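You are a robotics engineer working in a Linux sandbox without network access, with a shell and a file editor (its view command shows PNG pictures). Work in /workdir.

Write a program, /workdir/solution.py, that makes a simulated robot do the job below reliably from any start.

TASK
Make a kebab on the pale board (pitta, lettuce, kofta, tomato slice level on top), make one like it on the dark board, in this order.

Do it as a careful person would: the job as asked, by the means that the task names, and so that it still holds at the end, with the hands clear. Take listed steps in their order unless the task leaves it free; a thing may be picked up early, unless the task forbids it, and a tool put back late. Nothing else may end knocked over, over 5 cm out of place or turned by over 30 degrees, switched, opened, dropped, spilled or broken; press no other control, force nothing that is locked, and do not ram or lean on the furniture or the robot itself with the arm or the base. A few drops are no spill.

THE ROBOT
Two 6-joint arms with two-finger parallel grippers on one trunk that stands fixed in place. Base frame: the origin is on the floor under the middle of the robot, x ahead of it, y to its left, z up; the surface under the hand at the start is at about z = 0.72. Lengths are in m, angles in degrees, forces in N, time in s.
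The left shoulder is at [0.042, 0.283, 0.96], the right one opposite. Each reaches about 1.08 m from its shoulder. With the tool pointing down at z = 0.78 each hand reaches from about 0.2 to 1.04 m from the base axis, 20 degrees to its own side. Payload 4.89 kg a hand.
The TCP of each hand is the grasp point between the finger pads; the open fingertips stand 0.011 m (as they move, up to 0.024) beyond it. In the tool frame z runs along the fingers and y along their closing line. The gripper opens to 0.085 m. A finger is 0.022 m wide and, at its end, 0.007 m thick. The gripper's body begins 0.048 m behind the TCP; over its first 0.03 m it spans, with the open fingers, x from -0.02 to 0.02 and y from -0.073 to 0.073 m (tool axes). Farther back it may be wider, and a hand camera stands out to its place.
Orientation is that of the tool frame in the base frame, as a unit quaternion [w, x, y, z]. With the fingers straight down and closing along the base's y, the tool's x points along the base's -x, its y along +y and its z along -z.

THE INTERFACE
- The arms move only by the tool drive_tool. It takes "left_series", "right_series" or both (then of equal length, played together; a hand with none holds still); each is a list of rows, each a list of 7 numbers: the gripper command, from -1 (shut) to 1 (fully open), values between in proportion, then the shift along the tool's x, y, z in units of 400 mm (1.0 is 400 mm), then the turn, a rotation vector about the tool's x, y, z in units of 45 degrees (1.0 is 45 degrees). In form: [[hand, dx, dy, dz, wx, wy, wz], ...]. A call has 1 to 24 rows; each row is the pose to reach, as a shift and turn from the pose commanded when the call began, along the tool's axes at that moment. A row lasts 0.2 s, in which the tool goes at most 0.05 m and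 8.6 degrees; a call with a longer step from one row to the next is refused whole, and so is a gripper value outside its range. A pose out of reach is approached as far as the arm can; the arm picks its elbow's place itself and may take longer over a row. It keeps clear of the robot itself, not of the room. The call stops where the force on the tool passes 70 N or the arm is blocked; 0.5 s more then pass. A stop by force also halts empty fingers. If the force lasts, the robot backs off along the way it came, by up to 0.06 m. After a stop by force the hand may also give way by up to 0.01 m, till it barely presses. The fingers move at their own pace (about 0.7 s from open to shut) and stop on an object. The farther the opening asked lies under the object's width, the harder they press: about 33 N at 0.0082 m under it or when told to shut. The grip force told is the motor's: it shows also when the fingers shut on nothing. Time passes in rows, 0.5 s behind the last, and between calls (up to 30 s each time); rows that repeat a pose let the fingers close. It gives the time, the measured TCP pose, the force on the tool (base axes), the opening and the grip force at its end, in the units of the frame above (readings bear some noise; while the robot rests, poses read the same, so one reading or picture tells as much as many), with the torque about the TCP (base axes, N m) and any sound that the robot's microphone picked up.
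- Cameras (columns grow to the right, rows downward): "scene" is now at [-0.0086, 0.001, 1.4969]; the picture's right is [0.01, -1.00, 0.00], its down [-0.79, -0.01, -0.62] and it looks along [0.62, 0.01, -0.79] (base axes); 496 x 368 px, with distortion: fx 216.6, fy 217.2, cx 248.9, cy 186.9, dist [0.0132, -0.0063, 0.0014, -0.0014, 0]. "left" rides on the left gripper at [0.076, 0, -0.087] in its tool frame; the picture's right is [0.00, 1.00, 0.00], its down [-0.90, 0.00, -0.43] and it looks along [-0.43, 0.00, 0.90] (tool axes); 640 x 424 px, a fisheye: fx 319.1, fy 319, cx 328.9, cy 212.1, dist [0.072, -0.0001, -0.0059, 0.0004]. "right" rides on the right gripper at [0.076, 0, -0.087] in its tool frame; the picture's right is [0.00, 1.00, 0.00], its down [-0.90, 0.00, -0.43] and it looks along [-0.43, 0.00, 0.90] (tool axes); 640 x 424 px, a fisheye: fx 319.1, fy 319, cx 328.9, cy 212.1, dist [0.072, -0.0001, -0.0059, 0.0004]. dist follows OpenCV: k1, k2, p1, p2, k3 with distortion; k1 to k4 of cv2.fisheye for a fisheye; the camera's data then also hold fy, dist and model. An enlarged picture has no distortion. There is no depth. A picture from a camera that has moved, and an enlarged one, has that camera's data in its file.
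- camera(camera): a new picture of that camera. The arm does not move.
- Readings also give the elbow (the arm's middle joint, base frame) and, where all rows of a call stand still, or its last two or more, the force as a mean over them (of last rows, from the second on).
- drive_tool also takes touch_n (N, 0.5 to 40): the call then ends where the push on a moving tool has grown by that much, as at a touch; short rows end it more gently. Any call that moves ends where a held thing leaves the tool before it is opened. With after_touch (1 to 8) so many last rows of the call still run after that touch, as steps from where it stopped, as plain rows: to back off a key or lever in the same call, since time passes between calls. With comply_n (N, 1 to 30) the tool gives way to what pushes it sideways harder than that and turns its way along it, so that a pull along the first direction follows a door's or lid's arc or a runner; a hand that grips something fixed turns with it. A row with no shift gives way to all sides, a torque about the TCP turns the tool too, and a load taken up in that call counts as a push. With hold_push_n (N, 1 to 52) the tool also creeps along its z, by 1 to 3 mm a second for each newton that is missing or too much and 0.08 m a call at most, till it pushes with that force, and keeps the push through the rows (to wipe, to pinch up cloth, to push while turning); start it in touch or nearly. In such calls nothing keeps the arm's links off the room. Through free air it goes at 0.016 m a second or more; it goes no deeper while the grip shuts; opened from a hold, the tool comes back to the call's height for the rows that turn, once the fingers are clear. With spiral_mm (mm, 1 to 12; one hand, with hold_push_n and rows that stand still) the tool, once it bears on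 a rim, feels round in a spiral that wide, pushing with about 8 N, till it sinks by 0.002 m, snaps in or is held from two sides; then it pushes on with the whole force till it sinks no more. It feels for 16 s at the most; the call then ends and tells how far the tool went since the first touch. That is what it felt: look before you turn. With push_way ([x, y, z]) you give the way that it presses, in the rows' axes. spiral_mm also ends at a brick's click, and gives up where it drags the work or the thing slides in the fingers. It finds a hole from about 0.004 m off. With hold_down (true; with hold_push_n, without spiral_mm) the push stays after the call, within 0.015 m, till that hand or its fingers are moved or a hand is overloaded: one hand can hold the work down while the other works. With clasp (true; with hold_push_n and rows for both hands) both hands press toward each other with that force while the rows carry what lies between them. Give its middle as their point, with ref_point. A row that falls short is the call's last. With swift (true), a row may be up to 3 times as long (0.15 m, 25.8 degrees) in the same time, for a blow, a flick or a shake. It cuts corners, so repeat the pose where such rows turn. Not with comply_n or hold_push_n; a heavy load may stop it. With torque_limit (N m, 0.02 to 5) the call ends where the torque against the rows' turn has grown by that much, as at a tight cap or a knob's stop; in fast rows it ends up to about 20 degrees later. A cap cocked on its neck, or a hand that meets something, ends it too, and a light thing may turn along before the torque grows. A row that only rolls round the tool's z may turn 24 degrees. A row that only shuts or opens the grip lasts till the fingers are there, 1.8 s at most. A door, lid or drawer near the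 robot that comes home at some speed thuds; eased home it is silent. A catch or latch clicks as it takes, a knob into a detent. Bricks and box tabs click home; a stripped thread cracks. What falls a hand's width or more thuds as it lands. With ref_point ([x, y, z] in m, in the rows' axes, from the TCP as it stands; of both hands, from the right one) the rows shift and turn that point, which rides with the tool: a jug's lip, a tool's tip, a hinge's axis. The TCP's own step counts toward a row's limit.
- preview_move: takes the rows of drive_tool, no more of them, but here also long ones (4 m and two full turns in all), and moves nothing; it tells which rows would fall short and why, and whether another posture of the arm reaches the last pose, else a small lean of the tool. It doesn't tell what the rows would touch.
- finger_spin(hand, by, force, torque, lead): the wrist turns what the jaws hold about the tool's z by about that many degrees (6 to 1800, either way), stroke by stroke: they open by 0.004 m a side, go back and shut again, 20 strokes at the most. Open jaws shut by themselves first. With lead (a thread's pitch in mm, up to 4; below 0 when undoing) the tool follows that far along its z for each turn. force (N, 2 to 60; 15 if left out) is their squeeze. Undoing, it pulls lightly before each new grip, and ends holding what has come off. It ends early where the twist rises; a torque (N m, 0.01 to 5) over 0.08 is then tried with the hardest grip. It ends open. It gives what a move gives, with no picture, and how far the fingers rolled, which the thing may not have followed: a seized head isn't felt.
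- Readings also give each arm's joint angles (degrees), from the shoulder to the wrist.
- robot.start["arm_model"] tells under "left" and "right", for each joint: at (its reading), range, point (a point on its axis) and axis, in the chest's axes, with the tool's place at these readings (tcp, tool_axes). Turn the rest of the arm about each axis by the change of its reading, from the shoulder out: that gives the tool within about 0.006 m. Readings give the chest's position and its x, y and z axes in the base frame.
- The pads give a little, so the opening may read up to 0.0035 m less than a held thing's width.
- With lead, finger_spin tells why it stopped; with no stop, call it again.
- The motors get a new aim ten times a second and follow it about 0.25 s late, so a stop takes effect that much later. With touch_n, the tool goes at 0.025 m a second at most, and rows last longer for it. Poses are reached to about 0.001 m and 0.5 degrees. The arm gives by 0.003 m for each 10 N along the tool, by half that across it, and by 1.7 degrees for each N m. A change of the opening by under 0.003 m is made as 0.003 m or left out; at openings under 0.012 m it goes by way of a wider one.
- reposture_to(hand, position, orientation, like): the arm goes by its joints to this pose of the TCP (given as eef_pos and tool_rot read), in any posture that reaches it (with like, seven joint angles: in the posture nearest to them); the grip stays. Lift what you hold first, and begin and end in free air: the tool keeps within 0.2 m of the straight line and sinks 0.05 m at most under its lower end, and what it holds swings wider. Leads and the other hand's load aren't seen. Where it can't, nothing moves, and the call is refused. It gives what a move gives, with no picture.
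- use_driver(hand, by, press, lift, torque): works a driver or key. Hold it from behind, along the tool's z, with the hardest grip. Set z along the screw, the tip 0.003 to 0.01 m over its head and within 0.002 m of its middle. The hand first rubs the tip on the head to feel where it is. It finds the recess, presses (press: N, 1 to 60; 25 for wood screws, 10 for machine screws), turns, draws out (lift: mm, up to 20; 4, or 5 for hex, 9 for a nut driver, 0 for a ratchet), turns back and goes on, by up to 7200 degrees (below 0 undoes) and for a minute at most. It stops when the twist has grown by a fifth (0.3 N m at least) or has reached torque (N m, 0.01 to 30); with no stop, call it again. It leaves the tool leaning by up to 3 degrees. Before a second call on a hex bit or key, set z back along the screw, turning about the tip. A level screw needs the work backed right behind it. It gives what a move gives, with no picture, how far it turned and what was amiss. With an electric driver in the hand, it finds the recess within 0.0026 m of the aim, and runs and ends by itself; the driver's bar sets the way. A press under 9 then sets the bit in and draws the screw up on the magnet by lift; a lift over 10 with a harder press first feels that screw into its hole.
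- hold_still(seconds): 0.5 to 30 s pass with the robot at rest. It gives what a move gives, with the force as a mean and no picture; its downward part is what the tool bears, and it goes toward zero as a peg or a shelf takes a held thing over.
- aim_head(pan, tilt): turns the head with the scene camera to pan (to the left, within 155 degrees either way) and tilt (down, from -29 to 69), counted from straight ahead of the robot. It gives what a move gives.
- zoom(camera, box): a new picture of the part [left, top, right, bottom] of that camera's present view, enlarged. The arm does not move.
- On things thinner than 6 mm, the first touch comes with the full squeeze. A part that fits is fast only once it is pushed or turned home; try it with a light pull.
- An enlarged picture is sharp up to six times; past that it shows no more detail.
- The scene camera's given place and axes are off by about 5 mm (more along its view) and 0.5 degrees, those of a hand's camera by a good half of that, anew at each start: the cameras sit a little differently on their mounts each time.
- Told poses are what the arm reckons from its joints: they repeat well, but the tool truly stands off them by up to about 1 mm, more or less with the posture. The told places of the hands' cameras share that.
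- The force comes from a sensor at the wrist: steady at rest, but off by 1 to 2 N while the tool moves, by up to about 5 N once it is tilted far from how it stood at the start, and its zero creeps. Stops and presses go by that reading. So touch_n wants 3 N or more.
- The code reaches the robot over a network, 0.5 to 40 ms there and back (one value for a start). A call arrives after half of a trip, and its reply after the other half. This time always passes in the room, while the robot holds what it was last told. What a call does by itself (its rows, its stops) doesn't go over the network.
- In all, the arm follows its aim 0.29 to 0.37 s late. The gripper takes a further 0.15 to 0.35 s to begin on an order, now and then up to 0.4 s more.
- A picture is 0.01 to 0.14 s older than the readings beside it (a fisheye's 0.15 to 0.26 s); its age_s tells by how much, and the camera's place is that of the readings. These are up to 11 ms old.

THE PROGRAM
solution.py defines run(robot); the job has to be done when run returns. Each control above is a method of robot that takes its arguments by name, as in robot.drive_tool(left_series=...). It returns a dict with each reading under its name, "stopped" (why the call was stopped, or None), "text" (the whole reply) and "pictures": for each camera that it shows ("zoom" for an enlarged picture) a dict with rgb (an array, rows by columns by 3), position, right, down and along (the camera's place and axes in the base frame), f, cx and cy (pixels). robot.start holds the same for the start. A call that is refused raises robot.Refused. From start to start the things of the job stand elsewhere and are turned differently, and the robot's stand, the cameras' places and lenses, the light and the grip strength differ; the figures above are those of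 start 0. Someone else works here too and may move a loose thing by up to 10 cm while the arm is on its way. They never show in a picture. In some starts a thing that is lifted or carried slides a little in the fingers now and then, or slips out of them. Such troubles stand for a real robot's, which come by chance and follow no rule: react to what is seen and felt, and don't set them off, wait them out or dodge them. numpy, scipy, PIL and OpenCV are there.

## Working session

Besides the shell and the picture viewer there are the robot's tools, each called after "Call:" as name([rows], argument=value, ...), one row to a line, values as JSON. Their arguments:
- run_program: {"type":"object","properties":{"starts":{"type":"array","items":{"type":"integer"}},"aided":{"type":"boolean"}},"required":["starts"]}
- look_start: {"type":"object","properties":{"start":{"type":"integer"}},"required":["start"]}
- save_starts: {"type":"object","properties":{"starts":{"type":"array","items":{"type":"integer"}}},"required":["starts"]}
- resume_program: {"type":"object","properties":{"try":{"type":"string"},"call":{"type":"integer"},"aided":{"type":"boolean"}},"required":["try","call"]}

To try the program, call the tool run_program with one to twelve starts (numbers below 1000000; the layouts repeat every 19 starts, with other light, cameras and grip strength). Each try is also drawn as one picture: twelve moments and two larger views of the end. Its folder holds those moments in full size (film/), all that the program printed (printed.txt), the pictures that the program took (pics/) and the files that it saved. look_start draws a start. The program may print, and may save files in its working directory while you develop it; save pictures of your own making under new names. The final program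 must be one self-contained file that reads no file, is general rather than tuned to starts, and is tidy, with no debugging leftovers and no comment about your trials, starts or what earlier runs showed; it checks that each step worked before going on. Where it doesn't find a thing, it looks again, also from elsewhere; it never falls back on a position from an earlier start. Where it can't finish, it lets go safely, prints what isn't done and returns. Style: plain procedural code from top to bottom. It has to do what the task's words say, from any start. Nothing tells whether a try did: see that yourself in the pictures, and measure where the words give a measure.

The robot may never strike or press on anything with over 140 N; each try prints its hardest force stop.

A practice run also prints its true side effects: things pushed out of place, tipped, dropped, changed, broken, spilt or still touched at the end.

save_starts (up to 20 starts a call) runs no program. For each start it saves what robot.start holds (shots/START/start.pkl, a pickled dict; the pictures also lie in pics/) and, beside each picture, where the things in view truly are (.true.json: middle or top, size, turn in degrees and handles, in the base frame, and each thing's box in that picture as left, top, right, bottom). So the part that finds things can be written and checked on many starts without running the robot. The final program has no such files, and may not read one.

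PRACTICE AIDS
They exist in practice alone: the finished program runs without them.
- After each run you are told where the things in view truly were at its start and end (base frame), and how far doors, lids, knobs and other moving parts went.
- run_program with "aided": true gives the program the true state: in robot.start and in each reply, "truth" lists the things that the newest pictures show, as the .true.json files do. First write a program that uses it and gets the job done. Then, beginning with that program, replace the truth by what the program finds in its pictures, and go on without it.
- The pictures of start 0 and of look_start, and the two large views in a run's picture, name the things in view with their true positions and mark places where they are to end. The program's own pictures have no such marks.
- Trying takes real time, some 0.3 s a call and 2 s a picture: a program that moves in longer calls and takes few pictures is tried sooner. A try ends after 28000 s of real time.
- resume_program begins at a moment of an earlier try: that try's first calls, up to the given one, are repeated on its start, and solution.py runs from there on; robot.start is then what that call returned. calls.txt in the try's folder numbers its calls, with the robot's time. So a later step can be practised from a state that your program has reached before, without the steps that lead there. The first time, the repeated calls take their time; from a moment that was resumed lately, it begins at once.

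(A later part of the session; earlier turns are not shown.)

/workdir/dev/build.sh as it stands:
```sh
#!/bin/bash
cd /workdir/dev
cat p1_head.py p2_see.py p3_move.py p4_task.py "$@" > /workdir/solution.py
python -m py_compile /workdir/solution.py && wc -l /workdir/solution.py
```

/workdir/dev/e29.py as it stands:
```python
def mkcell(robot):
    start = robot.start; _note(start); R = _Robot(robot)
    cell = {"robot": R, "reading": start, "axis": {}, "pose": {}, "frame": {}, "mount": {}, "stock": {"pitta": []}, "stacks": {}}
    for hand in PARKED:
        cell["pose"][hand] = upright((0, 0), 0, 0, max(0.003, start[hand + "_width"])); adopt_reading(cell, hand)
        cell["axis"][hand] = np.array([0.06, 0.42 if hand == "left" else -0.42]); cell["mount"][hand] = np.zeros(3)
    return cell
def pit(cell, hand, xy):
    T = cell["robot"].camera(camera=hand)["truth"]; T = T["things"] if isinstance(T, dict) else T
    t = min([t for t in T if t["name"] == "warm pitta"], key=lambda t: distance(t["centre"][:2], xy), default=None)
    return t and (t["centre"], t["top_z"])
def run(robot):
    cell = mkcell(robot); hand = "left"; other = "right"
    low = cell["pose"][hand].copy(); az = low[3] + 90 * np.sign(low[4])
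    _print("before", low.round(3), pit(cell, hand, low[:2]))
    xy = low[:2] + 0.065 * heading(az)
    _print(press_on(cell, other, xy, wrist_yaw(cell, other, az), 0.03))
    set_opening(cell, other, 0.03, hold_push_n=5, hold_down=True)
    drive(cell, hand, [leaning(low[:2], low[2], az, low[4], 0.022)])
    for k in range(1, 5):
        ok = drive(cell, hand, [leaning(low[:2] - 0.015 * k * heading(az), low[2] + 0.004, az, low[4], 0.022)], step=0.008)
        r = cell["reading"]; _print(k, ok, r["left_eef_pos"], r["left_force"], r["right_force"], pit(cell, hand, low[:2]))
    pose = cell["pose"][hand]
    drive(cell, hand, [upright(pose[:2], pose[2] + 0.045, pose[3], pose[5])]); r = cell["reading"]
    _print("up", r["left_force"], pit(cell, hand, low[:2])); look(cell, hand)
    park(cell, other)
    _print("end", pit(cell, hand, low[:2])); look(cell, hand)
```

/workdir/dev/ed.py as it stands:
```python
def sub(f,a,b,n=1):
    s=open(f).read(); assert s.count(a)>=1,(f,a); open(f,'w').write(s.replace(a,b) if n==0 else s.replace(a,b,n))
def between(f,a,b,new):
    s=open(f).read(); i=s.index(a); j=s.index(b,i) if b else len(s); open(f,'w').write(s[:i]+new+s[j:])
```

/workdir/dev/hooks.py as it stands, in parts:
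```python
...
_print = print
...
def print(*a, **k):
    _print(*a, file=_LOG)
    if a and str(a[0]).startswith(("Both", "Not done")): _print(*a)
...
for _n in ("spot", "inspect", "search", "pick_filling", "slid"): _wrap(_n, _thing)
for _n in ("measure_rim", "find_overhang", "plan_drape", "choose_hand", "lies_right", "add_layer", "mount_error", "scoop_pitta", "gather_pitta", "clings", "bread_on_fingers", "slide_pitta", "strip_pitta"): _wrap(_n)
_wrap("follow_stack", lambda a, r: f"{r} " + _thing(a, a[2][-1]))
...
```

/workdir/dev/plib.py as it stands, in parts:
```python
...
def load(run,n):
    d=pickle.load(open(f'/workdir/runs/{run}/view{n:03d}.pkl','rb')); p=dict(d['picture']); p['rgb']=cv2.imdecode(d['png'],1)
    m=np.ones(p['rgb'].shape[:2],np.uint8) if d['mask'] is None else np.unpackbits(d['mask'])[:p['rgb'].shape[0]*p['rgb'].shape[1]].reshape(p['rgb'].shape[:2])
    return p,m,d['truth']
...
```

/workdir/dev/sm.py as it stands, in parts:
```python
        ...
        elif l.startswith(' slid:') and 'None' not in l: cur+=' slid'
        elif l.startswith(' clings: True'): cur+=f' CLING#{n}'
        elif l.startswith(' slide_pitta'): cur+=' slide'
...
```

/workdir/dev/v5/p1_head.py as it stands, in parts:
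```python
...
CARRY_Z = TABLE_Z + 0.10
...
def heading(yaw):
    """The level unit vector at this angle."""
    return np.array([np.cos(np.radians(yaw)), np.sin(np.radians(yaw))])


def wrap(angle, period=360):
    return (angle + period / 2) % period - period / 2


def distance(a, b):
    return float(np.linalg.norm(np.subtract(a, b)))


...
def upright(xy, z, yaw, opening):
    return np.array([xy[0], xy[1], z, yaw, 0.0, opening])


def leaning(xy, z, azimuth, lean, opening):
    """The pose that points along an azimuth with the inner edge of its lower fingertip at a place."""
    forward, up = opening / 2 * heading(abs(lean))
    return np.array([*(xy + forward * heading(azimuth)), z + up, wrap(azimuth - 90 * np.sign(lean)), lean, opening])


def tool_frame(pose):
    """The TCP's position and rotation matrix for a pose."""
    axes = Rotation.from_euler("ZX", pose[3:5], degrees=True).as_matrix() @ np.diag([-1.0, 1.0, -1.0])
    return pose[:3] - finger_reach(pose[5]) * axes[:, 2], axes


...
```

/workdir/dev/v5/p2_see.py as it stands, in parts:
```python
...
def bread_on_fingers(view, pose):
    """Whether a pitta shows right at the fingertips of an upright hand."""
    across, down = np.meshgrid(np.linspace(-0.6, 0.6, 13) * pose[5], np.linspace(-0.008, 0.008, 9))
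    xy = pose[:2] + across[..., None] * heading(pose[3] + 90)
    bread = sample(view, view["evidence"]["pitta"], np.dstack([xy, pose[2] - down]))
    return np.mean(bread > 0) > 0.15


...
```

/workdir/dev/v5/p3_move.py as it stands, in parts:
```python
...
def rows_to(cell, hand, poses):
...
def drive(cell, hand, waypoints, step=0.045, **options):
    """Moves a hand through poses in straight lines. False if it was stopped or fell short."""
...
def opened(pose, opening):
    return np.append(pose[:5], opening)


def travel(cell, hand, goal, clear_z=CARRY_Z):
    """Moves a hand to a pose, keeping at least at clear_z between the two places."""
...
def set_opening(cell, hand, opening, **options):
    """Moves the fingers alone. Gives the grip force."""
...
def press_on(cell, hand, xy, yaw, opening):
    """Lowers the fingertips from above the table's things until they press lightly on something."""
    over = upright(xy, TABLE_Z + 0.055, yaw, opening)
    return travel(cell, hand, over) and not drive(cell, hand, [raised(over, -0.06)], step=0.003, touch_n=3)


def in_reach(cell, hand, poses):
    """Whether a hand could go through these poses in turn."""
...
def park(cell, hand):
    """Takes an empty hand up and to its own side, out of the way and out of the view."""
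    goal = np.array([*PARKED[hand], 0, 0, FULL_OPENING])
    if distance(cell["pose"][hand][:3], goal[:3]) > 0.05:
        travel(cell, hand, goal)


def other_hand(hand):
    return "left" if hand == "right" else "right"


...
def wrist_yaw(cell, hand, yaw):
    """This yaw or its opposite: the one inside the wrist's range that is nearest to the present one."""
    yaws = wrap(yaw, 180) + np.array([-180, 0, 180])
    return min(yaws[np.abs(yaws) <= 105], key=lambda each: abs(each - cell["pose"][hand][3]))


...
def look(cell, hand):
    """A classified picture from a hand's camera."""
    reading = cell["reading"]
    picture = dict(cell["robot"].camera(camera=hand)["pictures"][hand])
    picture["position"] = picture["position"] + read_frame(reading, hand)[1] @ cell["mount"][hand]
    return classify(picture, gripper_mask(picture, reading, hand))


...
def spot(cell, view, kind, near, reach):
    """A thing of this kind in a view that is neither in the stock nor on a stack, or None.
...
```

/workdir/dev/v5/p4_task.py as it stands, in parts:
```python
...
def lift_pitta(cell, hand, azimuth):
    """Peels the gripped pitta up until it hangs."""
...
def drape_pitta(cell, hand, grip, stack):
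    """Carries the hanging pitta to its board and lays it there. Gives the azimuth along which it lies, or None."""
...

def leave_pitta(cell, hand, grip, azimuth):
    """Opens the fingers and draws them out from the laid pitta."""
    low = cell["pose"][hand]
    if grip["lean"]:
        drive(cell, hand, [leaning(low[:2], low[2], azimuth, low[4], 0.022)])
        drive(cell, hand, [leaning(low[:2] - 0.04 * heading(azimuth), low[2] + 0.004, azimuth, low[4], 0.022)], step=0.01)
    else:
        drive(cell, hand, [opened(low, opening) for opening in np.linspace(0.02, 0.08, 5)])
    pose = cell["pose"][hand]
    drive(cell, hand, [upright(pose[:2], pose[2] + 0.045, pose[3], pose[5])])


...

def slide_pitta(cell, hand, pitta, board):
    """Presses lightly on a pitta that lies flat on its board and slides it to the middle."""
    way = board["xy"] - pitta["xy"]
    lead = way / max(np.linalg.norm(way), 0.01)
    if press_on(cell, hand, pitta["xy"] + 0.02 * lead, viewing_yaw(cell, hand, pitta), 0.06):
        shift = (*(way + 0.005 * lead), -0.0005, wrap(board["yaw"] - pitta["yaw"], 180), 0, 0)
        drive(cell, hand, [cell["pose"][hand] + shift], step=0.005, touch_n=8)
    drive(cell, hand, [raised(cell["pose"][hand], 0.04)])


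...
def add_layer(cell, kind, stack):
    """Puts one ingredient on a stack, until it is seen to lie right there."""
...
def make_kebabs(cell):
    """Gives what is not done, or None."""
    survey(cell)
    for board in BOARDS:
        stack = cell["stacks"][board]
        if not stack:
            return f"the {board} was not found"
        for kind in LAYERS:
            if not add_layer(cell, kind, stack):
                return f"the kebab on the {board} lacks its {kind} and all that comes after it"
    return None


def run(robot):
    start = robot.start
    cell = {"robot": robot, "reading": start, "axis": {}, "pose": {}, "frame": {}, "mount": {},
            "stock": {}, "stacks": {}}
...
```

```bash
cd /workdir/dev; python - <<'E'
s=open('e29.py').read()
head=s[:s.index('def run(robot)')]
open('xl2.py','w').write(head)
open('e30.py','w').write(head+'''
def run(robot):
    cell = mkcell(robot); hand = "left"; other = "right"
    low = cell["pose"][hand].copy(); tipz = low[2]
    def state():
        c, top = pit(cell, hand, low[:2]); return round(top - cell["pose"][hand][2], 3), c
    _print("start", low.round(3), state())
    for k in range(8):
        set_opening(cell, hand, 0); s = (cell["reading"]["left_width"], cell["reading"]["left_grip_force"])
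        set_opening(cell, hand, 0.03); st = state()
        _print(k, s, st)
        if st[0] < -0.02: break
''')
E
./build.sh hooks.py e30.py
```

```text
1146 /workdir/solution.py
```

Call:
resume_program(try="042_start36", call=24, aided=true)

```text
start 36: the program ran to its end; ended at 44 s after 4 calls; force stops 0; side effects: none; picture: runs/045_start36/film.png
truly, at the start (base frame, m): warm pitta middle [0.568, 0.327, 0.751]; warm pitta middle [0.81, 0.268, 0.751]; cos lettuce leaf middle [0.717, -0.449, 0.732], turned -97.0 degrees; cos lettuce leaf middle [0.815, -0.461, 0.732], turned -97.0 degrees; lamb kofta middle [0.564, -0.433, 0.734]; lamb kofta middle [0.635, -0.444, 0.733]; tomato slice middle [0.831, -0.029, 0.729]; tomato slice middle [0.875, -0.092, 0.729]; pale board middle [0.599, 0.062, 0.729], turned 8.0 degrees; dark board middle [0.559, -0.156, 0.729], turned 84.0 degrees; white fillings tray middle [0.694, -0.447, 0.726], turned -97.0 degrees; slatted trivet middle [0.568, 0.326, 0.734], turned -103.0 degrees; slatted trivet middle [0.81, 0.268, 0.734], turned -124.0 degrees
truly, at the end (base frame, m): warm pitta middle [0.646, 0.067, 0.741]; warm pitta middle [0.81, 0.268, 0.751]; cos lettuce leaf middle [0.717, -0.449, 0.732], turned -97.0 degrees; cos lettuce leaf middle [0.815, -0.461, 0.732], turned -97.0 degrees; lamb kofta middle [0.564, -0.433, 0.734]; lamb kofta middle [0.635, -0.444, 0.733]; tomato slice middle [0.831, -0.029, 0.729]; tomato slice middle [0.875, -0.092, 0.729]; pale board middle [0.599, 0.062, 0.729], turned 8.0 degrees; dark board middle [0.559, -0.156, 0.729], turned 84.0 degrees; white tomato dish middle [0.853, -0.061, 0.724], turned -55.0 degrees; slatted trivet middle [0.81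, 0.268, 0.734], turned -124.0 degrees; slatted trivet middle [0.568, 0.326, 0.734], turned -103.0 degrees; white fillings tray middle [0.694, -0.447, 0.726], turned -97.0 degrees
start [  0.702   0.076   0.8   -82.135  -0.151   0.022] (np.float64(0.022), [0.639, 0.067, 0.757])
0 (0.0006, 18.1) (np.float64(-0.055), [0.646, 0.067, 0.741])
```

Call:
resume_program(try="042_start26", call=24, aided=true)

```text
start 26: the program ran to its end; ended at 64 s after 25 calls; force stops 0; side effects: warm pitta is still touched; picture: runs/046_start26/film.png
truly, at the start (base frame, m): warm pitta middle [0.573, 0.475, 0.751]; warm pitta middle [0.762, 0.42, 0.751]; cos lettuce leaf middle [0.714, -0.296, 0.732], turned -92.0 degrees; cos lettuce leaf middle [0.813, -0.299, 0.732], turned -92.0 degrees; lamb kofta middle [0.56, -0.294, 0.734]; lamb kofta middle [0.632, -0.299, 0.733]; tomato slice middle [0.779, 0.096, 0.729]; tomato slice middle [0.792, 0.021, 0.729]; pale board middle [0.475, 0.214, 0.729], turned -125.0 degrees; dark board middle [0.517, -0.028, 0.729], turned 169.0 degrees; white fillings tray middle [0.691, -0.297, 0.726], turned -92.0 degrees; slatted trivet middle [0.573, 0.474, 0.734], turned -90.0 degrees; white tomato dish middle [0.786, 0.059, 0.724], turned -80.0 degrees; slatted trivet middle [0.762, 0.421, 0.734], turned -61.0 degrees
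truly, at the end (base frame, m): warm pitta middle [0.504, 0.259, 0.756]; warm pitta middle [0.762, 0.42, 0.751]; cos lettuce leaf middle [0.714, -0.296, 0.732], turned -92.0 degrees; cos lettuce leaf middle [0.813, -0.299, 0.732], turned -92.0 degrees; lamb kofta middle [0.56, -0.294, 0.734]; lamb kofta middle [0.632, -0.299, 0.733]; tomato slice middle [0.779, 0.096, 0.729]; tomato slice middle [0.792, 0.021, 0.729]; pale board middle [0.475, 0.214, 0.729], turned -125.0 degrees; dark board middle [0.517, -0.028, 0.729], turned 169.0 degrees; slatted trivet middle [0.573, 0.474, 0.734], turned -90.0 degrees; slatted trivet middle [0.762, 0.421, 0.734], turned -61.0 degrees; white tomato dish middle [0.786, 0.059, 0.724], turned -80.0 degrees
start [  0.534   0.297   0.8   -35.166   0.069   0.022] (np.float64(0.009), [0.5, 0.253, 0.756])
0 (0.0005, 23.9) (np.float64(0.01), [0.504, 0.259, 0.756])
1 (0.0005, 24.3) (np.float64(0.009), [0.504, 0.259, 0.756])
2 (0.0005, 23.7) (np.float64(0.009), [0.504, 0.259, 0.756])
3 (0.0005, 24.1) (np.float64(0.01), [0.504, 0.259, 0.756])
4 (0.0005, 23.8) (np.float64(0.01), [0.504, 0.259, 0.756])
5 (0.0005, 24.4) (np.float64(0.01), [0.504, 0.259, 0.756])
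6 (0.0005, 23.5) (np.float64(0.01), [0.504, 0.259, 0.756])
7 (0.0005, 23.7) (np.float64(0.009), [0.504, 0.259, 0.756])
```

Call:
resume_program(try="034_start13", call=51, aided=true)

```text
start 13: the program ran to its end; ended at 127 s after 25 calls; force stops 0; side effects: warm pitta is still touched; picture: runs/047_start13/film.png
truly, at the start (base frame, m): warm pitta middle [0.46, 0.426, 0.751]; warm pitta middle [0.752, 0.332, 0.751]; cos lettuce leaf middle [0.565, -0.298, 0.732], turned -89.0 degrees; cos lettuce leaf middle [0.663, -0.296, 0.732], turned -89.0 degrees; lamb kofta middle [0.411, -0.303, 0.734]; lamb kofta middle [0.482, -0.304, 0.733]; tomato slice middle [0.739, 0.0, 0.729]; tomato slice middle [0.766, -0.071, 0.729]; pale board middle [0.535, 0.196, 0.729], turned -134.0 degrees; dark board middle [0.568, -0.061, 0.729], turned -92.0 degrees; slatted trivet middle [0.459, 0.425, 0.734], turned -60.0 degrees; white fillings tray middle [0.541, -0.3, 0.726], turned -89.0 degrees; slatted trivet middle [0.752, 0.332, 0.734], turned -121.0 degrees; white tomato dish middle [0.753, -0.035, 0.724], turned -70.0 degrees
truly, at the end (base frame, m): warm pitta middle [0.429, 0.451, 0.759]; warm pitta middle [0.752, 0.332, 0.751]; cos lettuce leaf middle [0.565, -0.298, 0.732], turned -89.0 degrees; cos lettuce leaf middle [0.663, -0.296, 0.732], turned -89.0 degrees; lamb kofta middle [0.411, -0.303, 0.734]; lamb kofta middle [0.482, -0.304, 0.733]; tomato slice middle [0.739, 0.0, 0.729]; tomato slice middle [0.766, -0.071, 0.729]; pale board middle [0.535, 0.196, 0.729], turned -134.0 degrees; dark board middle [0.568, -0.061, 0.729], turned -92.0 degrees; slatted trivet middle [0.459, 0.426, 0.734], turned -60.0 degrees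; white fillings tray middle [0.541, -0.3, 0.726], turned -89.0 degrees; slatted trivet middle [0.752, 0.332, 0.734], turned -121.0 degrees
start [  0.401   0.509   0.81   30.009 -40.107   0.022] (np.float64(-0.005), [0.434, 0.445, 0.757])
0 (0.0, 33.5) (np.float64(-0.007), [0.433, 0.446, 0.757])
1 (0.0, 33.5) (np.float64(-0.007), [0.433, 0.446, 0.757])
2 (0.0, 33.4) (np.float64(-0.007), [0.432, 0.446, 0.757])
3 (0.0, 33.0) (np.float64(-0.007), [0.432, 0.446, 0.757])
4 (0.0, 32.7) (np.float64(-0.007), [0.43, 0.449, 0.757])
5 (0.0, 33.6) (np.float64(-0.006), [0.429, 0.45, 0.759])
6 (0.0, 33.5) (np.float64(-0.006), [0.43, 0.451, 0.759])
7 (0.0, 33.1) (np.float64(-0.006), [0.429, 0.451, 0.759])
```

```bash
cd /workdir/dev; cat xl2.py > e31.py; cat >> e31.py <<'E'
def run(robot):
    cell = mkcell(robot); hand = "left"; other = "right"
    low = cell["pose"][hand].copy(); az = low[3] + 90 * np.sign(low[4])
    def state(tag):
        c, top = pit(cell, hand, low[:2]); r = cell["reading"]; d = round(float(top - cell["pose"][hand][2]), 3)
        _print(tag, d, c, r["left_force"], r["right_force"]); return d < -0.025
    xy = low[:2] + 0.055 * heading(az)
    press_on(cell, other, xy, wrist_yaw(cell, other, az), 0.02)
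    set_opening(cell, other, 0.02, hold_push_n=6, hold_down=True)
    low = leaning(low[:2], low[2], az, low[4], 0.022); drive(cell, hand, [low]); z = tool_frame(low)[1][:, 2]
    done = False
    for k in range(1, 7):
        drive(cell, hand, [low - (*(0.025 * k * z), 0, 0, 0)], step=0.008)
        if state(f"pull{k}"): done = True; break
    if not done:
        look(cell, hand)
        cell["reading"] = cell["robot"].hold_still(seconds=20); done = state("wait")
    if not done:
        set_opening(cell, hand, 0); set_opening(cell, hand, 0.03); done = state("reclose")
    park(cell, other); state("end"); look(cell, hand)
E
./build.sh hooks.py e31.py
```

```text
1154 /workdir/solution.py
```

Call:
resume_program(try="042_start26", call=21, aided=true)

```text
start 26: the program ran to its end; ended at 88 s after 27 calls; force stops 0; side effects: none; picture: runs/048_start26/film.png
truly, at the start (base frame, m): warm pitta middle [0.573, 0.475, 0.751]; warm pitta middle [0.762, 0.42, 0.751]; cos lettuce leaf middle [0.714, -0.296, 0.732], turned -92.0 degrees; cos lettuce leaf middle [0.813, -0.299, 0.732], turned -92.0 degrees; lamb kofta middle [0.56, -0.294, 0.734]; lamb kofta middle [0.632, -0.299, 0.733]; tomato slice middle [0.779, 0.096, 0.729]; tomato slice middle [0.792, 0.021, 0.729]; pale board middle [0.475, 0.214, 0.729], turned -125.0 degrees; dark board middle [0.517, -0.028, 0.729], turned 169.0 degrees; white fillings tray middle [0.691, -0.297, 0.726], turned -92.0 degrees; slatted trivet middle [0.573, 0.474, 0.734], turned -90.0 degrees; white tomato dish middle [0.786, 0.059, 0.724], turned -80.0 degrees; slatted trivet middle [0.762, 0.421, 0.734], turned -61.0 degrees
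truly, at the end (base frame, m): warm pitta middle [0.476, 0.22, 0.742]; warm pitta middle [0.762, 0.42, 0.751]; cos lettuce leaf middle [0.714, -0.296, 0.732], turned -92.0 degrees; cos lettuce leaf middle [0.813, -0.299, 0.732], turned -92.0 degrees; lamb kofta middle [0.56, -0.294, 0.734]; lamb kofta middle [0.632, -0.299, 0.733]; tomato slice middle [0.779, 0.096, 0.729]; tomato slice middle [0.792, 0.021, 0.729]; pale board middle [0.475, 0.214, 0.729], turned -125.0 degrees; dark board middle [0.517, -0.028, 0.729], turned 169.0 degrees; slatted trivet middle [0.573, 0.474, 0.734], turned -90.0 degrees; slatted trivet middle [0.762, 0.421, 0.734], turned -61.0 degrees; white tomato dish middle [0.786, 0.059, 0.724], turned -80.0 degrees
pull1 0.002 [0.474, 0.219, 0.746] [0.7, 0.2, -4.7] [0.2, 0.0, 5.5]
pull2 0.0 [0.476, 0.221, 0.749] [0.5, 0.1, -5.0] [0.4, 0.2, 5.7]
pull3 0.0 [0.478, 0.224, 0.753] [0.2, -0.4, -5.0] [0.3, 0.6, 6.4]
pull4 0.001 [0.481, 0.228, 0.757] [-0.2, -0.7, -5.7] [0.6, 1.2, 6.7]
pull5 -0.002 [0.483, 0.231, 0.76] [-0.4, -1.5, -5.9] [1.0, 1.8, 6.6]
pull6 -0.001 [0.485, 0.234, 0.764] [-0.6, -1.5, -6.4] [1.1, 2.2, 6.8]
wait -0.002 [0.485, 0.234, 0.764] [-0.6, -1.4, -6.3] [1.3, 2.3, 6.6]
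reclose -0.101 [0.477, 0.22, 0.744] [1.0, 0.5, -3.9] [0.3, 0.2, 6.1]
end -0.115 [0.476, 0.22, 0.742] [1.0, 0.4, -3.7] [0.1, 0.2, 0.0]
```

```bash
cd /workdir/dev; cat xl2.py > e31.py; cat >> e31.py <<'E'
def run(robot):
    cell = mkcell(robot); hand = "left"; other = "right"
    low = cell["pose"][hand].copy(); az = low[3] + 90 * np.sign(low[4])
    def state(tag):
        c, top = pit(cell, hand, low[:2]); r = cell["reading"]; d = round(float(top - cell["pose"][hand][2]), 3)
        _print(tag, d, c, r["left_force"], r["right_force"]); return d < -0.025
    xy = low[:2] + 0.055 * heading(az)
    _print(low.round(3), press_on(cell, other, xy, wrist_yaw(cell, other, az), 0.02))
    set_opening(cell, other, 0.02, hold_push_n=6, hold_down=True)
    low = leaning(low[:2], low[2], az, low[4], 0.022); drive(cell, hand, [low]); z = tool_frame(low)[1][:, 2]
    for k in range(2, 7):
        drive(cell, hand, [low - (*(0.025 * k * z), 0, 0, 0)], step=0.008)
        if state(f"pull{k}"): break
        set_opening(cell, hand, 0); set_opening(cell, hand, 0.022)
        if state("reclose"): break
    park(cell, other); state("end"); look(cell, hand)
E
./build.sh hooks.py e31.py
```

```text
1150 /workdir/solution.py
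```

Call:
resume_program(try="042_start26", call=21, aided=true)

```text
start 26: the program ran to its end; ended at 66 s after 16 calls; force stops 0; side effects: none; picture: runs/049_start26/film.png
truly, at the start (base frame, m): warm pitta middle [0.573, 0.475, 0.751]; warm pitta middle [0.762, 0.42, 0.751]; cos lettuce leaf middle [0.714, -0.296, 0.732], turned -92.0 degrees; cos lettuce leaf middle [0.813, -0.299, 0.732], turned -92.0 degrees; lamb kofta middle [0.56, -0.294, 0.734]; lamb kofta middle [0.632, -0.299, 0.733]; tomato slice middle [0.779, 0.096, 0.729]; tomato slice middle [0.792, 0.021, 0.729]; pale board middle [0.475, 0.214, 0.729], turned -125.0 degrees; dark board middle [0.517, -0.028, 0.729], turned 169.0 degrees; white fillings tray middle [0.691, -0.297, 0.726], turned -92.0 degrees; slatted trivet middle [0.573, 0.474, 0.734], turned -90.0 degrees; white tomato dish middle [0.786, 0.059, 0.724], turned -80.0 degrees; slatted trivet middle [0.762, 0.421, 0.734], turned -61.0 degrees
truly, at the end (base frame, m): warm pitta middle [0.476, 0.217, 0.743]; warm pitta middle [0.762, 0.42, 0.751]; cos lettuce leaf middle [0.714, -0.296, 0.732], turned -92.0 degrees; cos lettuce leaf middle [0.813, -0.299, 0.732], turned -92.0 degrees; lamb kofta middle [0.56, -0.294, 0.734]; lamb kofta middle [0.632, -0.299, 0.733]; tomato slice middle [0.779, 0.096, 0.729]; tomato slice middle [0.792, 0.021, 0.729]; pale board middle [0.475, 0.214, 0.729], turned -125.0 degrees; dark board middle [0.517, -0.028, 0.729], turned 169.0 degrees; slatted trivet middle [0.573, 0.474, 0.734], turned -90.0 degrees; slatted trivet middle [0.762, 0.421, 0.734], turned -61.0 degrees; white tomato dish middle [0.786, 0.059, 0.724], turned -80.0 degrees
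[  0.516   0.272   0.744 -35.075 -40.014   0.003] True
pull2 0.021 [0.476, 0.221, 0.751] [0.4, -0.2, -5.0] [0.0, -0.1, 6.2]
reclose -0.022 [0.477, 0.218, 0.743] [1.0, 0.5, -3.7] [-0.1, 0.1, 5.8]
pull3 -0.041 [0.476, 0.217, 0.743] [0.7, 0.2, -3.9] [-0.2, 0.1, 5.6]
end -0.041 [0.476, 0.217, 0.743] [0.8, 0.2, -4.2] [-0.2, -0.2, -0.1]
```

Call:
resume_program(try="034_start13", call=48, aided=true)

```text
start 13: the program ran to its end; ended at 116 s after 9 calls; force stops 0; side effects: none; picture: runs/050_start13/film.png
truly, at the start (base frame, m): warm pitta middle [0.46, 0.426, 0.751]; warm pitta middle [0.752, 0.332, 0.751]; cos lettuce leaf middle [0.565, -0.298, 0.732], turned -89.0 degrees; cos lettuce leaf middle [0.663, -0.296, 0.732], turned -89.0 degrees; lamb kofta middle [0.411, -0.303, 0.734]; lamb kofta middle [0.482, -0.304, 0.733]; tomato slice middle [0.739, 0.0, 0.729]; tomato slice middle [0.766, -0.071, 0.729]; pale board middle [0.535, 0.196, 0.729], turned -134.0 degrees; dark board middle [0.568, -0.061, 0.729], turned -92.0 degrees; slatted trivet middle [0.459, 0.425, 0.734], turned -60.0 degrees; white fillings tray middle [0.541, -0.3, 0.726], turned -89.0 degrees; slatted trivet middle [0.752, 0.332, 0.734], turned -121.0 degrees; white tomato dish middle [0.753, -0.035, 0.724], turned -70.0 degrees
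truly, at the end (base frame, m): warm pitta middle [0.458, 0.42, 0.751]; warm pitta middle [0.752, 0.332, 0.751]; cos lettuce leaf middle [0.565, -0.298, 0.732], turned -89.0 degrees; cos lettuce leaf middle [0.663, -0.296, 0.732], turned -89.0 degrees; lamb kofta middle [0.411, -0.303, 0.734]; lamb kofta middle [0.482, -0.304, 0.733]; tomato slice middle [0.739, 0.0, 0.729]; tomato slice middle [0.766, -0.071, 0.729]; pale board middle [0.535, 0.196, 0.729], turned -134.0 degrees; dark board middle [0.568, -0.061, 0.729], turned -92.0 degrees; slatted trivet middle [0.459, 0.426, 0.734], turned -60.0 degrees; white fillings tray middle [0.541, -0.3, 0.726], turned -89.0 degrees; slatted trivet middle [0.752, 0.332, 0.734], turned -121.0 degrees; white tomato dish middle [0.753, -0.035, 0.724], turned -70.0 degrees
[  0.417   0.482   0.754  29.879 -39.729   0.003] False
pull2 -0.044 [0.458, 0.42, 0.751] [-0.7, 0.7, 0.3] [-0.2, 0.6, 0.3]
end -0.044 [0.458, 0.42, 0.751] [-0.7, 0.8, 0.4] [0.5, 0.8, 0.0]
```

Call:
resume_program(try="042_start36", call=21, aided=true)

```text
start 36: the program ran to its end; ended at 58 s after 13 calls; force stops 0; side effects: none; picture: runs/051_start36/film.png
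truly, at the start (base frame, m): warm pitta middle [0.568, 0.327, 0.751]; warm pitta middle [0.81, 0.268, 0.751]; cos lettuce leaf middle [0.717, -0.449, 0.732], turned -97.0 degrees; cos lettuce leaf middle [0.815, -0.461, 0.732], turned -97.0 degrees; lamb kofta middle [0.564, -0.433, 0.734]; lamb kofta middle [0.635, -0.444, 0.733]; tomato slice middle [0.831, -0.029, 0.729]; tomato slice middle [0.875, -0.092, 0.729]; pale board middle [0.599, 0.062, 0.729], turned 8.0 degrees; dark board middle [0.559, -0.156, 0.729], turned 84.0 degrees; white fillings tray middle [0.694, -0.447, 0.726], turned -97.0 degrees; slatted trivet middle [0.568, 0.326, 0.734], turned -103.0 degrees; slatted trivet middle [0.81, 0.268, 0.734], turned -124.0 degrees
truly, at the end (base frame, m): warm pitta middle [0.605, 0.066, 0.742]; warm pitta middle [0.81, 0.268, 0.751]; cos lettuce leaf middle [0.717, -0.449, 0.732], turned -97.0 degrees; cos lettuce leaf middle [0.815, -0.461, 0.732], turned -97.0 degrees; lamb kofta middle [0.564, -0.433, 0.734]; lamb kofta middle [0.635, -0.444, 0.733]; tomato slice middle [0.831, -0.029, 0.729]; tomato slice middle [0.875, -0.092, 0.729]; pale board middle [0.599, 0.062, 0.729], turned 8.0 degrees; dark board middle [0.559, -0.156, 0.729], turned 84.0 degrees; white tomato dish middle [0.853, -0.061, 0.724], turned -55.0 degrees; slatted trivet middle [0.81, 0.268, 0.734], turned -124.0 degrees; slatted trivet middle [0.568, 0.326, 0.734], turned -103.0 degrees; white fillings tray middle [0.694, -0.447, 0.726], turned -97.0 degrees
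[  0.671   0.071   0.745 -82.14  -40.329   0.003] True
pull2 0.014 [0.609, 0.066, 0.75] [-1.5, 0.5, -0.8] [-0.9, 0.0, 5.6]
reclose -0.041 [0.606, 0.067, 0.742] [-1.2, 1.1, 0.3] [-0.8, 0.0, 5.4]
end -0.039 [0.605, 0.066, 0.742] [-1.4, 1.1, 0.9] [-0.4, 0.4, -0.1]
```

```bash
cd /workdir/dev; cat xl2.py > e32.py; cat >> e32.py <<'E'
def run(robot):
    cell = mkcell(robot); hand = "left"; other = "right"; cell["robot"] = robot
    park(cell, other); seen = set()
    for b in ((0.55, 0.2), (0.55, -0.15)):
        for az in (-170, -130, -90, -50, -10, 40):
            for lean in (40, 26, 14):
                low = np.array([*(np.array(b) - 0.07 * heading(az)), 0.86, wrap(az + 90), -lean, 0.022])
                ok = travel(cell, hand, low, 0.86); s = f"{b} az {az} lean {lean} {ok}: "
                for turn in (180, 135, 225, 90, 270, 0):
                    yaw = wrap(az + turn); best = "-"
                    if abs(yaw) <= 135:
                        best = "X"
                        for ahead in (0.04, 0.055, 0.07, 0.085, 0.1, 0.12, 0.14):
                            pin = upright(low[:2] + ahead * heading(az), 0.86, yaw, 0.02)
                            t = robot.preview_move(**rows_to(cell, other, [(cell["pose"][other] + pin) / 2, pin]))["text"]
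                            if "would fall short" not in t: best = f"{ahead*1000:.0f}"; break
                            if len(seen) < 3 and t[:60] not in seen: seen.add(t[:60]); _print(t[:400])
                    s += f" {turn}:{best}"
                _print(s)
E
./build.sh hooks.py e32.py
```

```text
1153 /workdir/solution.py
```

Call:
run_program(starts=[0], aided=true)

```text
start 0: the program ran to its end; ended at 64 s after 389 calls; force stops 0; side effects: none; picture: runs/052_start0/film.png
truly, at the start (base frame, m): warm pitta middle [0.524, 0.403, 0.751]; warm pitta middle [0.839, 0.341, 0.751]; cos lettuce leaf middle [0.555, -0.323, 0.732], turned -89.0 degrees; cos lettuce leaf middle [0.653, -0.321, 0.732], turned -89.0 degrees; lamb kofta middle [0.401, -0.33, 0.734]; lamb kofta middle [0.473, -0.331, 0.733]; tomato slice middle [0.738, -0.039, 0.729]; tomato slice middle [0.709, -0.109, 0.729]; pale board middle [0.622, 0.167, 0.729], turned -87.0 degrees; dark board middle [0.485, -0.055, 0.729], turned 168.0 degrees; white fillings tray middle [0.531, -0.325, 0.726], turned -89.0 degrees; slatted trivet middle [0.524, 0.403, 0.734], turned -83.0 degrees; slatted trivet middle [0.839, 0.341, 0.734], turned -71.0 degrees; white tomato dish middle [0.724, -0.074, 0.724], turned -112.0 degrees
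truly, at the end (base frame, m): warm pitta middle [0.524, 0.403, 0.751]; warm pitta middle [0.839, 0.341, 0.751]; cos lettuce leaf middle [0.555, -0.323, 0.732], turned -89.0 degrees; cos lettuce leaf middle [0.653, -0.321, 0.732], turned -89.0 degrees; lamb kofta middle [0.401, -0.33, 0.734]; lamb kofta middle [0.473, -0.331, 0.733]; tomato slice middle [0.738, -0.039, 0.729]; tomato slice middle [0.709, -0.109, 0.729]; pale board middle [0.622, 0.167, 0.729], turned -87.0 degrees; dark board middle [0.485, -0.055, 0.729], turned 168.0 degrees; white fillings tray middle [0.531, -0.325, 0.726], turned -89.0 degrees; white tomato dish middle [0.724, -0.074, 0.724], turned -112.0 degrees
35:70 225:70 90:70 270:70 0:-
(0.55, 0.2) az -170 lean 14 True:  180:140 135:140 225:140 90:140 270:140 0:-
(0.55, 0.2) az -130 lean 40 True:  180:40 135:40 225:40 90:40 270:- 0:40
(0.55, 0.2) az -130 lean 26 True:  180:40 135:40 225:40 90:40 270:- 0:40
(0.55, 0.2) az -130 lean 14 True:  180:40 135:40 225:40 90:40 270:- 0:40
(0.55, 0.2) az -90 lean 40 True:  180:40 135:40 225:40 90:40 270:- 0:40
(0.55, 0.2) az -90 lean 26 True:  180:40 135:40 225:40 90:40 270:- 0:40
(0.55, 0.2) az -90 lean 14 True:  180:40 135:40 225:40 90:40 270:- 0:40
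(0.55, 0.2) az -50 lean 40 True:  180:40 135:40 225:- 90:40 270:- 0:40
(0.55, 0.2) az -50 lean 26 True:  180:40 135:40 225:- 90:40 270:- 0:40
(0.55, 0.2) az -50 lean 14 True:  180:40 135:40 225:- 90:40 270:- 0:40
(0.55, 0.2) az -10 lean 40 True:  180:- 135:40 225:- 90:40 270:40 0:40
(0.55, 0.2) az -10 lean 26 True:  180:- 135:40 225:- 90:40 270:40 0:40
(0.55, 0.2) az -10 lean 14 True:  180:- 135:40 225:- 90:40 270:40 0:40
(0.55, 0.2) az 40 lean 40 True:  180:- 135:- 225:40 90:40 270:40 0:40
(0.55, 0.2) az 40 lean 26 True:  180:- 135:- 225:140 90:140 270:140 0:140
(0.55, 0.2) az 40 lean 14 True:  180:- 135:- 225:X 90:X 270:X 0:X
(0.55, -0.15) az -170 lean 40 True:  180:40 135:40 225:40 90:40 270:40 0:-
(0.55, -0.15) az -170 lean 26 True:  180:40 135:40 225:40 90:40 270:40 0:-
(0.55, -0.15) az -170 lean 14 True:  180:55 135:55 225:55 90:55 270:55 0:-
(0.55, -0.15) az -130 lean 40 True:  180:40 135:40 225:40 90:40 270:- 0:40
(0.55, -0.15) az -130 lean 26 True:  180:40 135:40 225:40 90:40 270:- 0:40
(0.55, -0.15) az -130 lean 14 True:  180:40 135:40 225:40 90:40 270:- 0:40
(0.55, -0.15) az -90 lean 40 True:  180:40 135:40 225:40 90:40 270:- 0:40
(0.55, -0.15) az -90 lean 26 True:  180:40 135:40 225:40 90:40 270:- 0:40
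(0.55, -0.15) az -90 lean 14 True:  180:40 135:40 225:40 90:40 270:- 0:40
(0.55, -0.15) az -50 lean 40 True:  180:40 135:40 225:- 90:40 270:- 0:40
(0.55, -0.15) az -50 lean 26 True:  180:40 135:40 225:- 90:40 270:- 0:40
(0.55, -0.15) az -50 lean 14 True:  180:40 135:40 225:- 90:40 270:- 0:40
(0.55, -0.15) az -10 lean 40 True:  180:- 135:40 225:- 90:40 270:40 0:40
(0.55, -0.15) az -10 lean 26 True:  180:- 135:55 225:- 90:55 270:55 0:55
(0.55, -0.15) az -10 lean 14 True:  180:- 135:120 225:- 90:120 270:120 0:120
(0.55, -0.15) az 40 lean 40 False:  180:- 135:- 225:X 90:X 270:X 0:X
(0.55, -0.15) az 40 lean 26 False:  180:- 135:- 225:X 90:X 270:X 0:X
(0.55, -0.15) az 40 lean 14 False:  180:- 135:- 225:X 90:X 270:X 0:X
```

```bash
cd /workdir/runs; for d in 042_* 035_*; do echo -n "$d: "; awk '/plan_drape/{p=$0} /follow_stack: True (pale|dark)/{b=$0} /clings:/{ n=split(b,a,"yaw "); split(a[2],y," "); gsub(/.*plan_drape: /,"",p); gsub(/np.float64/,"",p); printf "%s yaw %s; ", p, y[1]}' $d/log.txt | cut -c1-100; echo; done | grep -v '^$'; python - <<'E'
import pickle
s=pickle.load(open('/workdir/shots/0/start.pkl','rb'))
for h in ('left','right'): print(s['arm_model'][h]['range'], s['arm_model'][h]['at'])
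E
```

```text
042_start19: ((-40.0), 180) yaw 93; ((-40.0), 180) yaw 167; 
042_start20: ((-40.0), 0) yaw 155; ((-40.0), 0) yaw -2; 
042_start22: ((-40.0), 180) yaw 82; ((-26.0), 0) yaw 5; ((-26.0), 180) yaw 5; 
042_start23: ((-40.0), 180) yaw 171; ((-40.0), 180) yaw 8; 
042_start25: ((-40.0), 180) yaw 72; ((-26.0), 180) yaw 82; 
042_start26: ((-40.0), 180) yaw 55; (0, 0) yaw 55; 
042_start27: ((-40.0), 180) yaw 85; ((-40.0), 180) yaw 98; 
042_start28: ((-40.0), 180) yaw 98; ((-40.0), 180) yaw 94; 
042_start29: ((-40.0), 180) yaw 123; ((-40.0), 180) yaw 163; 
042_start34: ((-40.0), 180) yaw 17; ((-26.0), 180) yaw 88; 
042_start35: ((-40.0), 180) yaw 92; ((-26.0), 180) yaw 94; 
042_start36: ((-40.0), 180) yaw 8; (0, 180) yaw 8; (0, 0) yaw 8; (0, 0) yaw 8; (0, 0) yaw 9; 
035_start19: 
035_start20: 
035_start21: 
035_start22: 
035_start23: 
035_start24: 
035_start25: 
035_start31: 
035_start32: 
035_start34: 
035_start35: 
035_start36: 
[[-170.0, 170.0], [-95.0, 112.0], [0.0, 0.0], [2.0, 164.0], [-66.0, 273.0], [-170.0, 170.0], [-175.0, 175.0]] [7.37, 18.9, 0.0, 90.87, 109.76, 90.0, 7.38]
[[-170.0, 170.0], [-95.0, 112.0], [0.0, 0.0], [2.0, 164.0], [-66.0, 273.0], [-170.0, 170.0], [-175.0, 175.0]] [-9.45, 8.24, 0.0, 98.29, 106.57, 90.14, -9.49]
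```

```bash
cd /workdir/dev; cat ed.py; python - <<'E'
from ed import *
between('p4_task.py','def leave_pitta','def slide_pitta','''def hold_down(cell, hand, low, azimuth):
    """Presses lightly on a laid pitta as near to the other, leaning hand as there is room. Gives the gap."""
    for turn, room in ((180, 0.125), (90, 0.15), (-90, 0.15)):
        gap, yaw = room - 0.0017 * abs(low[4]), wrap(azimuth + turn)
        xy = low[:2] + gap * heading(azimuth)
        beside = upright(xy + 0.04 * heading(azimuth), CARRY_Z, yaw, 0.02)
        if abs(yaw) < 120 and in_reach(cell, hand, [beside, upright(xy, low[2], yaw, 0.02)]):
            if travel(cell, hand, beside) and press_on(cell, hand, xy, yaw, 0.02):
                set_opening(cell, hand, 0.02, hold_push_n=4, hold_down=True)
                return gap
    return 0.03


def leave_pitta(cell, hand, grip, azimuth):
    """Opens the fingers and draws them out of the laid pitta, while the other hand holds it down.

    The soft dough may cling to a pad, so the fingers snap shut and open again on the way.
    """
    low = cell["pose"][hand]
    if grip["lean"]:
        gap = hold_down(cell, other_hand(hand), low, azimuth)
        drive(cell, hand, [leaning(low[:2], low[2], azimuth, low[4], 0.022)])
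    else:
        gap = 0.03
        drive(cell, hand, [opened(low, opening) for opening in np.linspace(0.02, 0.08, 5)])
    low = cell["pose"][hand]
    for pull in gap * np.array([0.9, 1.4, 1.9]):
        drive(cell, hand, [low - (*(max(pull, 0.05) * tool_frame(low)[1][:, 2]), 0, 0, 0)], step=0.01)
        set_opening(cell, hand, 0)
        set_opening(cell, hand, low[5])
    park(cell, other_hand(hand))
    drive(cell, hand, [cell["pose"][hand] * (1, 1, 1, 1, 0, 1)])


def lay_pitta(cell, hand, grip, stack):
    """Lifts the gripped pitta, lays it on its board and lets go; again, if it has stayed on the fingers."""
    azimuth = grip["azimuth"]
    for again in range(4):
        if not lift_pitta(cell, hand, azimuth):
            return False
        if again and not bread_on_fingers(look(cell, hand), cell["pose"][hand]):
            set_opening(cell, hand, 0.03)
            return True
        azimuth = drape_pitta(cell, hand, grip, stack)
        if azimuth is None:
            return False
        leave_pitta(cell, hand, grip, azimuth)
        pitta = spot(cell, look(cell, hand), "pitta", stack[0]["xy"], 0.06)
        if pitta and "rim" not in pitta and distance(pitta["xy"], stack[0]["xy"]) < 0.03:
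            return True
        set_opening(cell, hand, 0)
    return False


''')
sub('hooks.py','"clings", ','"hold_down", "leave_pitta", ')
sub('hooks.py',', "strip_pitta"','')
sub('sm.py',"elif l.startswith(' clings: True'): cur+=f' CLING#{n}'","elif l.startswith(' bread_on_fingers'): cur+=f' CLING#{n}' if 'True' in l else f' unsure#{n}'\n        elif l.startswith(' hold_down: 0.03'): cur+=' nopin'")
E
sed -n '/^def lift_pitta/,/^def drape/p' p4_task.py; ./build.sh hooks.py
```

```text
def sub(f,a,b,n=1):
    s=open(f).read(); assert s.count(a)>=1,(f,a); open(f,'w').write(s.replace(a,b) if n==0 else s.replace(a,b,n))
def between(f,a,b,new):
    s=open(f).read(); i=s.index(a); j=s.index(b,i) if b else len(s); open(f,'w').write(s[:i]+new+s[j:])
def lift_pitta(cell, hand, azimuth):
    """Peels the gripped pitta up until it hangs."""
    start = cell["pose"][hand]
    forward = np.array([*heading(azimuth), 0, 0, 0, 0])
    arc = [raised(start + 0.135 * (1 - cos) * forward, 0.15 * sin) * (1, 1, 1, 1, cos, 1)
           for cos, sin in heading(np.arange(15, 76, 15)).T]
    hanging = upright(start[:2] + 0.09 * forward[:2], HANG_Z, start[3], start[5])
    return drive(cell, hand, arc + [hanging], step=0.03) and holds(cell, hand)


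def drape_pitta(cell, hand, grip, stack):
1124 /workdir/solution.py
```

```bash
cd /workdir/dev; python - <<'E'
from ed import *
sub('p4_task.py','''                return f"the kebab on the {board} lacks its {kind} and all that comes after it"
    return None
''','''                return f"the kebab on the {board} lacks its {kind} and all that comes after it"
    for board, stack in cell["stacks"].items():
        cell["stock"]["tomato"] = [stack.pop()]
        if not add_layer(cell, "tomato", stack):
            return f"the tomato slice on the {board} has not stayed in its place"
    return None
''')
E
./build.sh hooks.py; grep -h "TRUTH.*tomato slice" ../runs/042_*/log.txt | awk '{gsub(/[\[\],]/,""); if ($7>0.765 && $7<0.773) print $7, $9, $11, $13}' | sort | uniq -c | sort -rn | head; grep -h "TRUTH.*lamb kofta" ../runs/042_start19/log.txt | tail -2
```

```text
1128 /workdir/solution.py
      6 0.771 None None 0.776
      4 0.772 None None 0.777
      4 0.77 None None 0.776
      2 0.772 None None 0.776
      2 0.77 None None 0.775
      1 0.769 None None 0.775
      TRUTH t=203.5 lamb kofta [0.483, -0.062, 0.771] yaw None tilt None top 0.787 corners [[0.431, -0.03, 0.767], [0.427, -0.065, 0.775], [0.532, -0.097, 0.755], [0.539, -0.065, 0.761]]
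      TRUTH t=205.4 lamb kofta [0.483, -0.063, 0.756] yaw None tilt None top 0.768 corners [[0.43, -0.03, 0.757], [0.427, -0.067, 0.753], [0.535, -0.099, 0.753], [0.536, -0.057, 0.753]]
```

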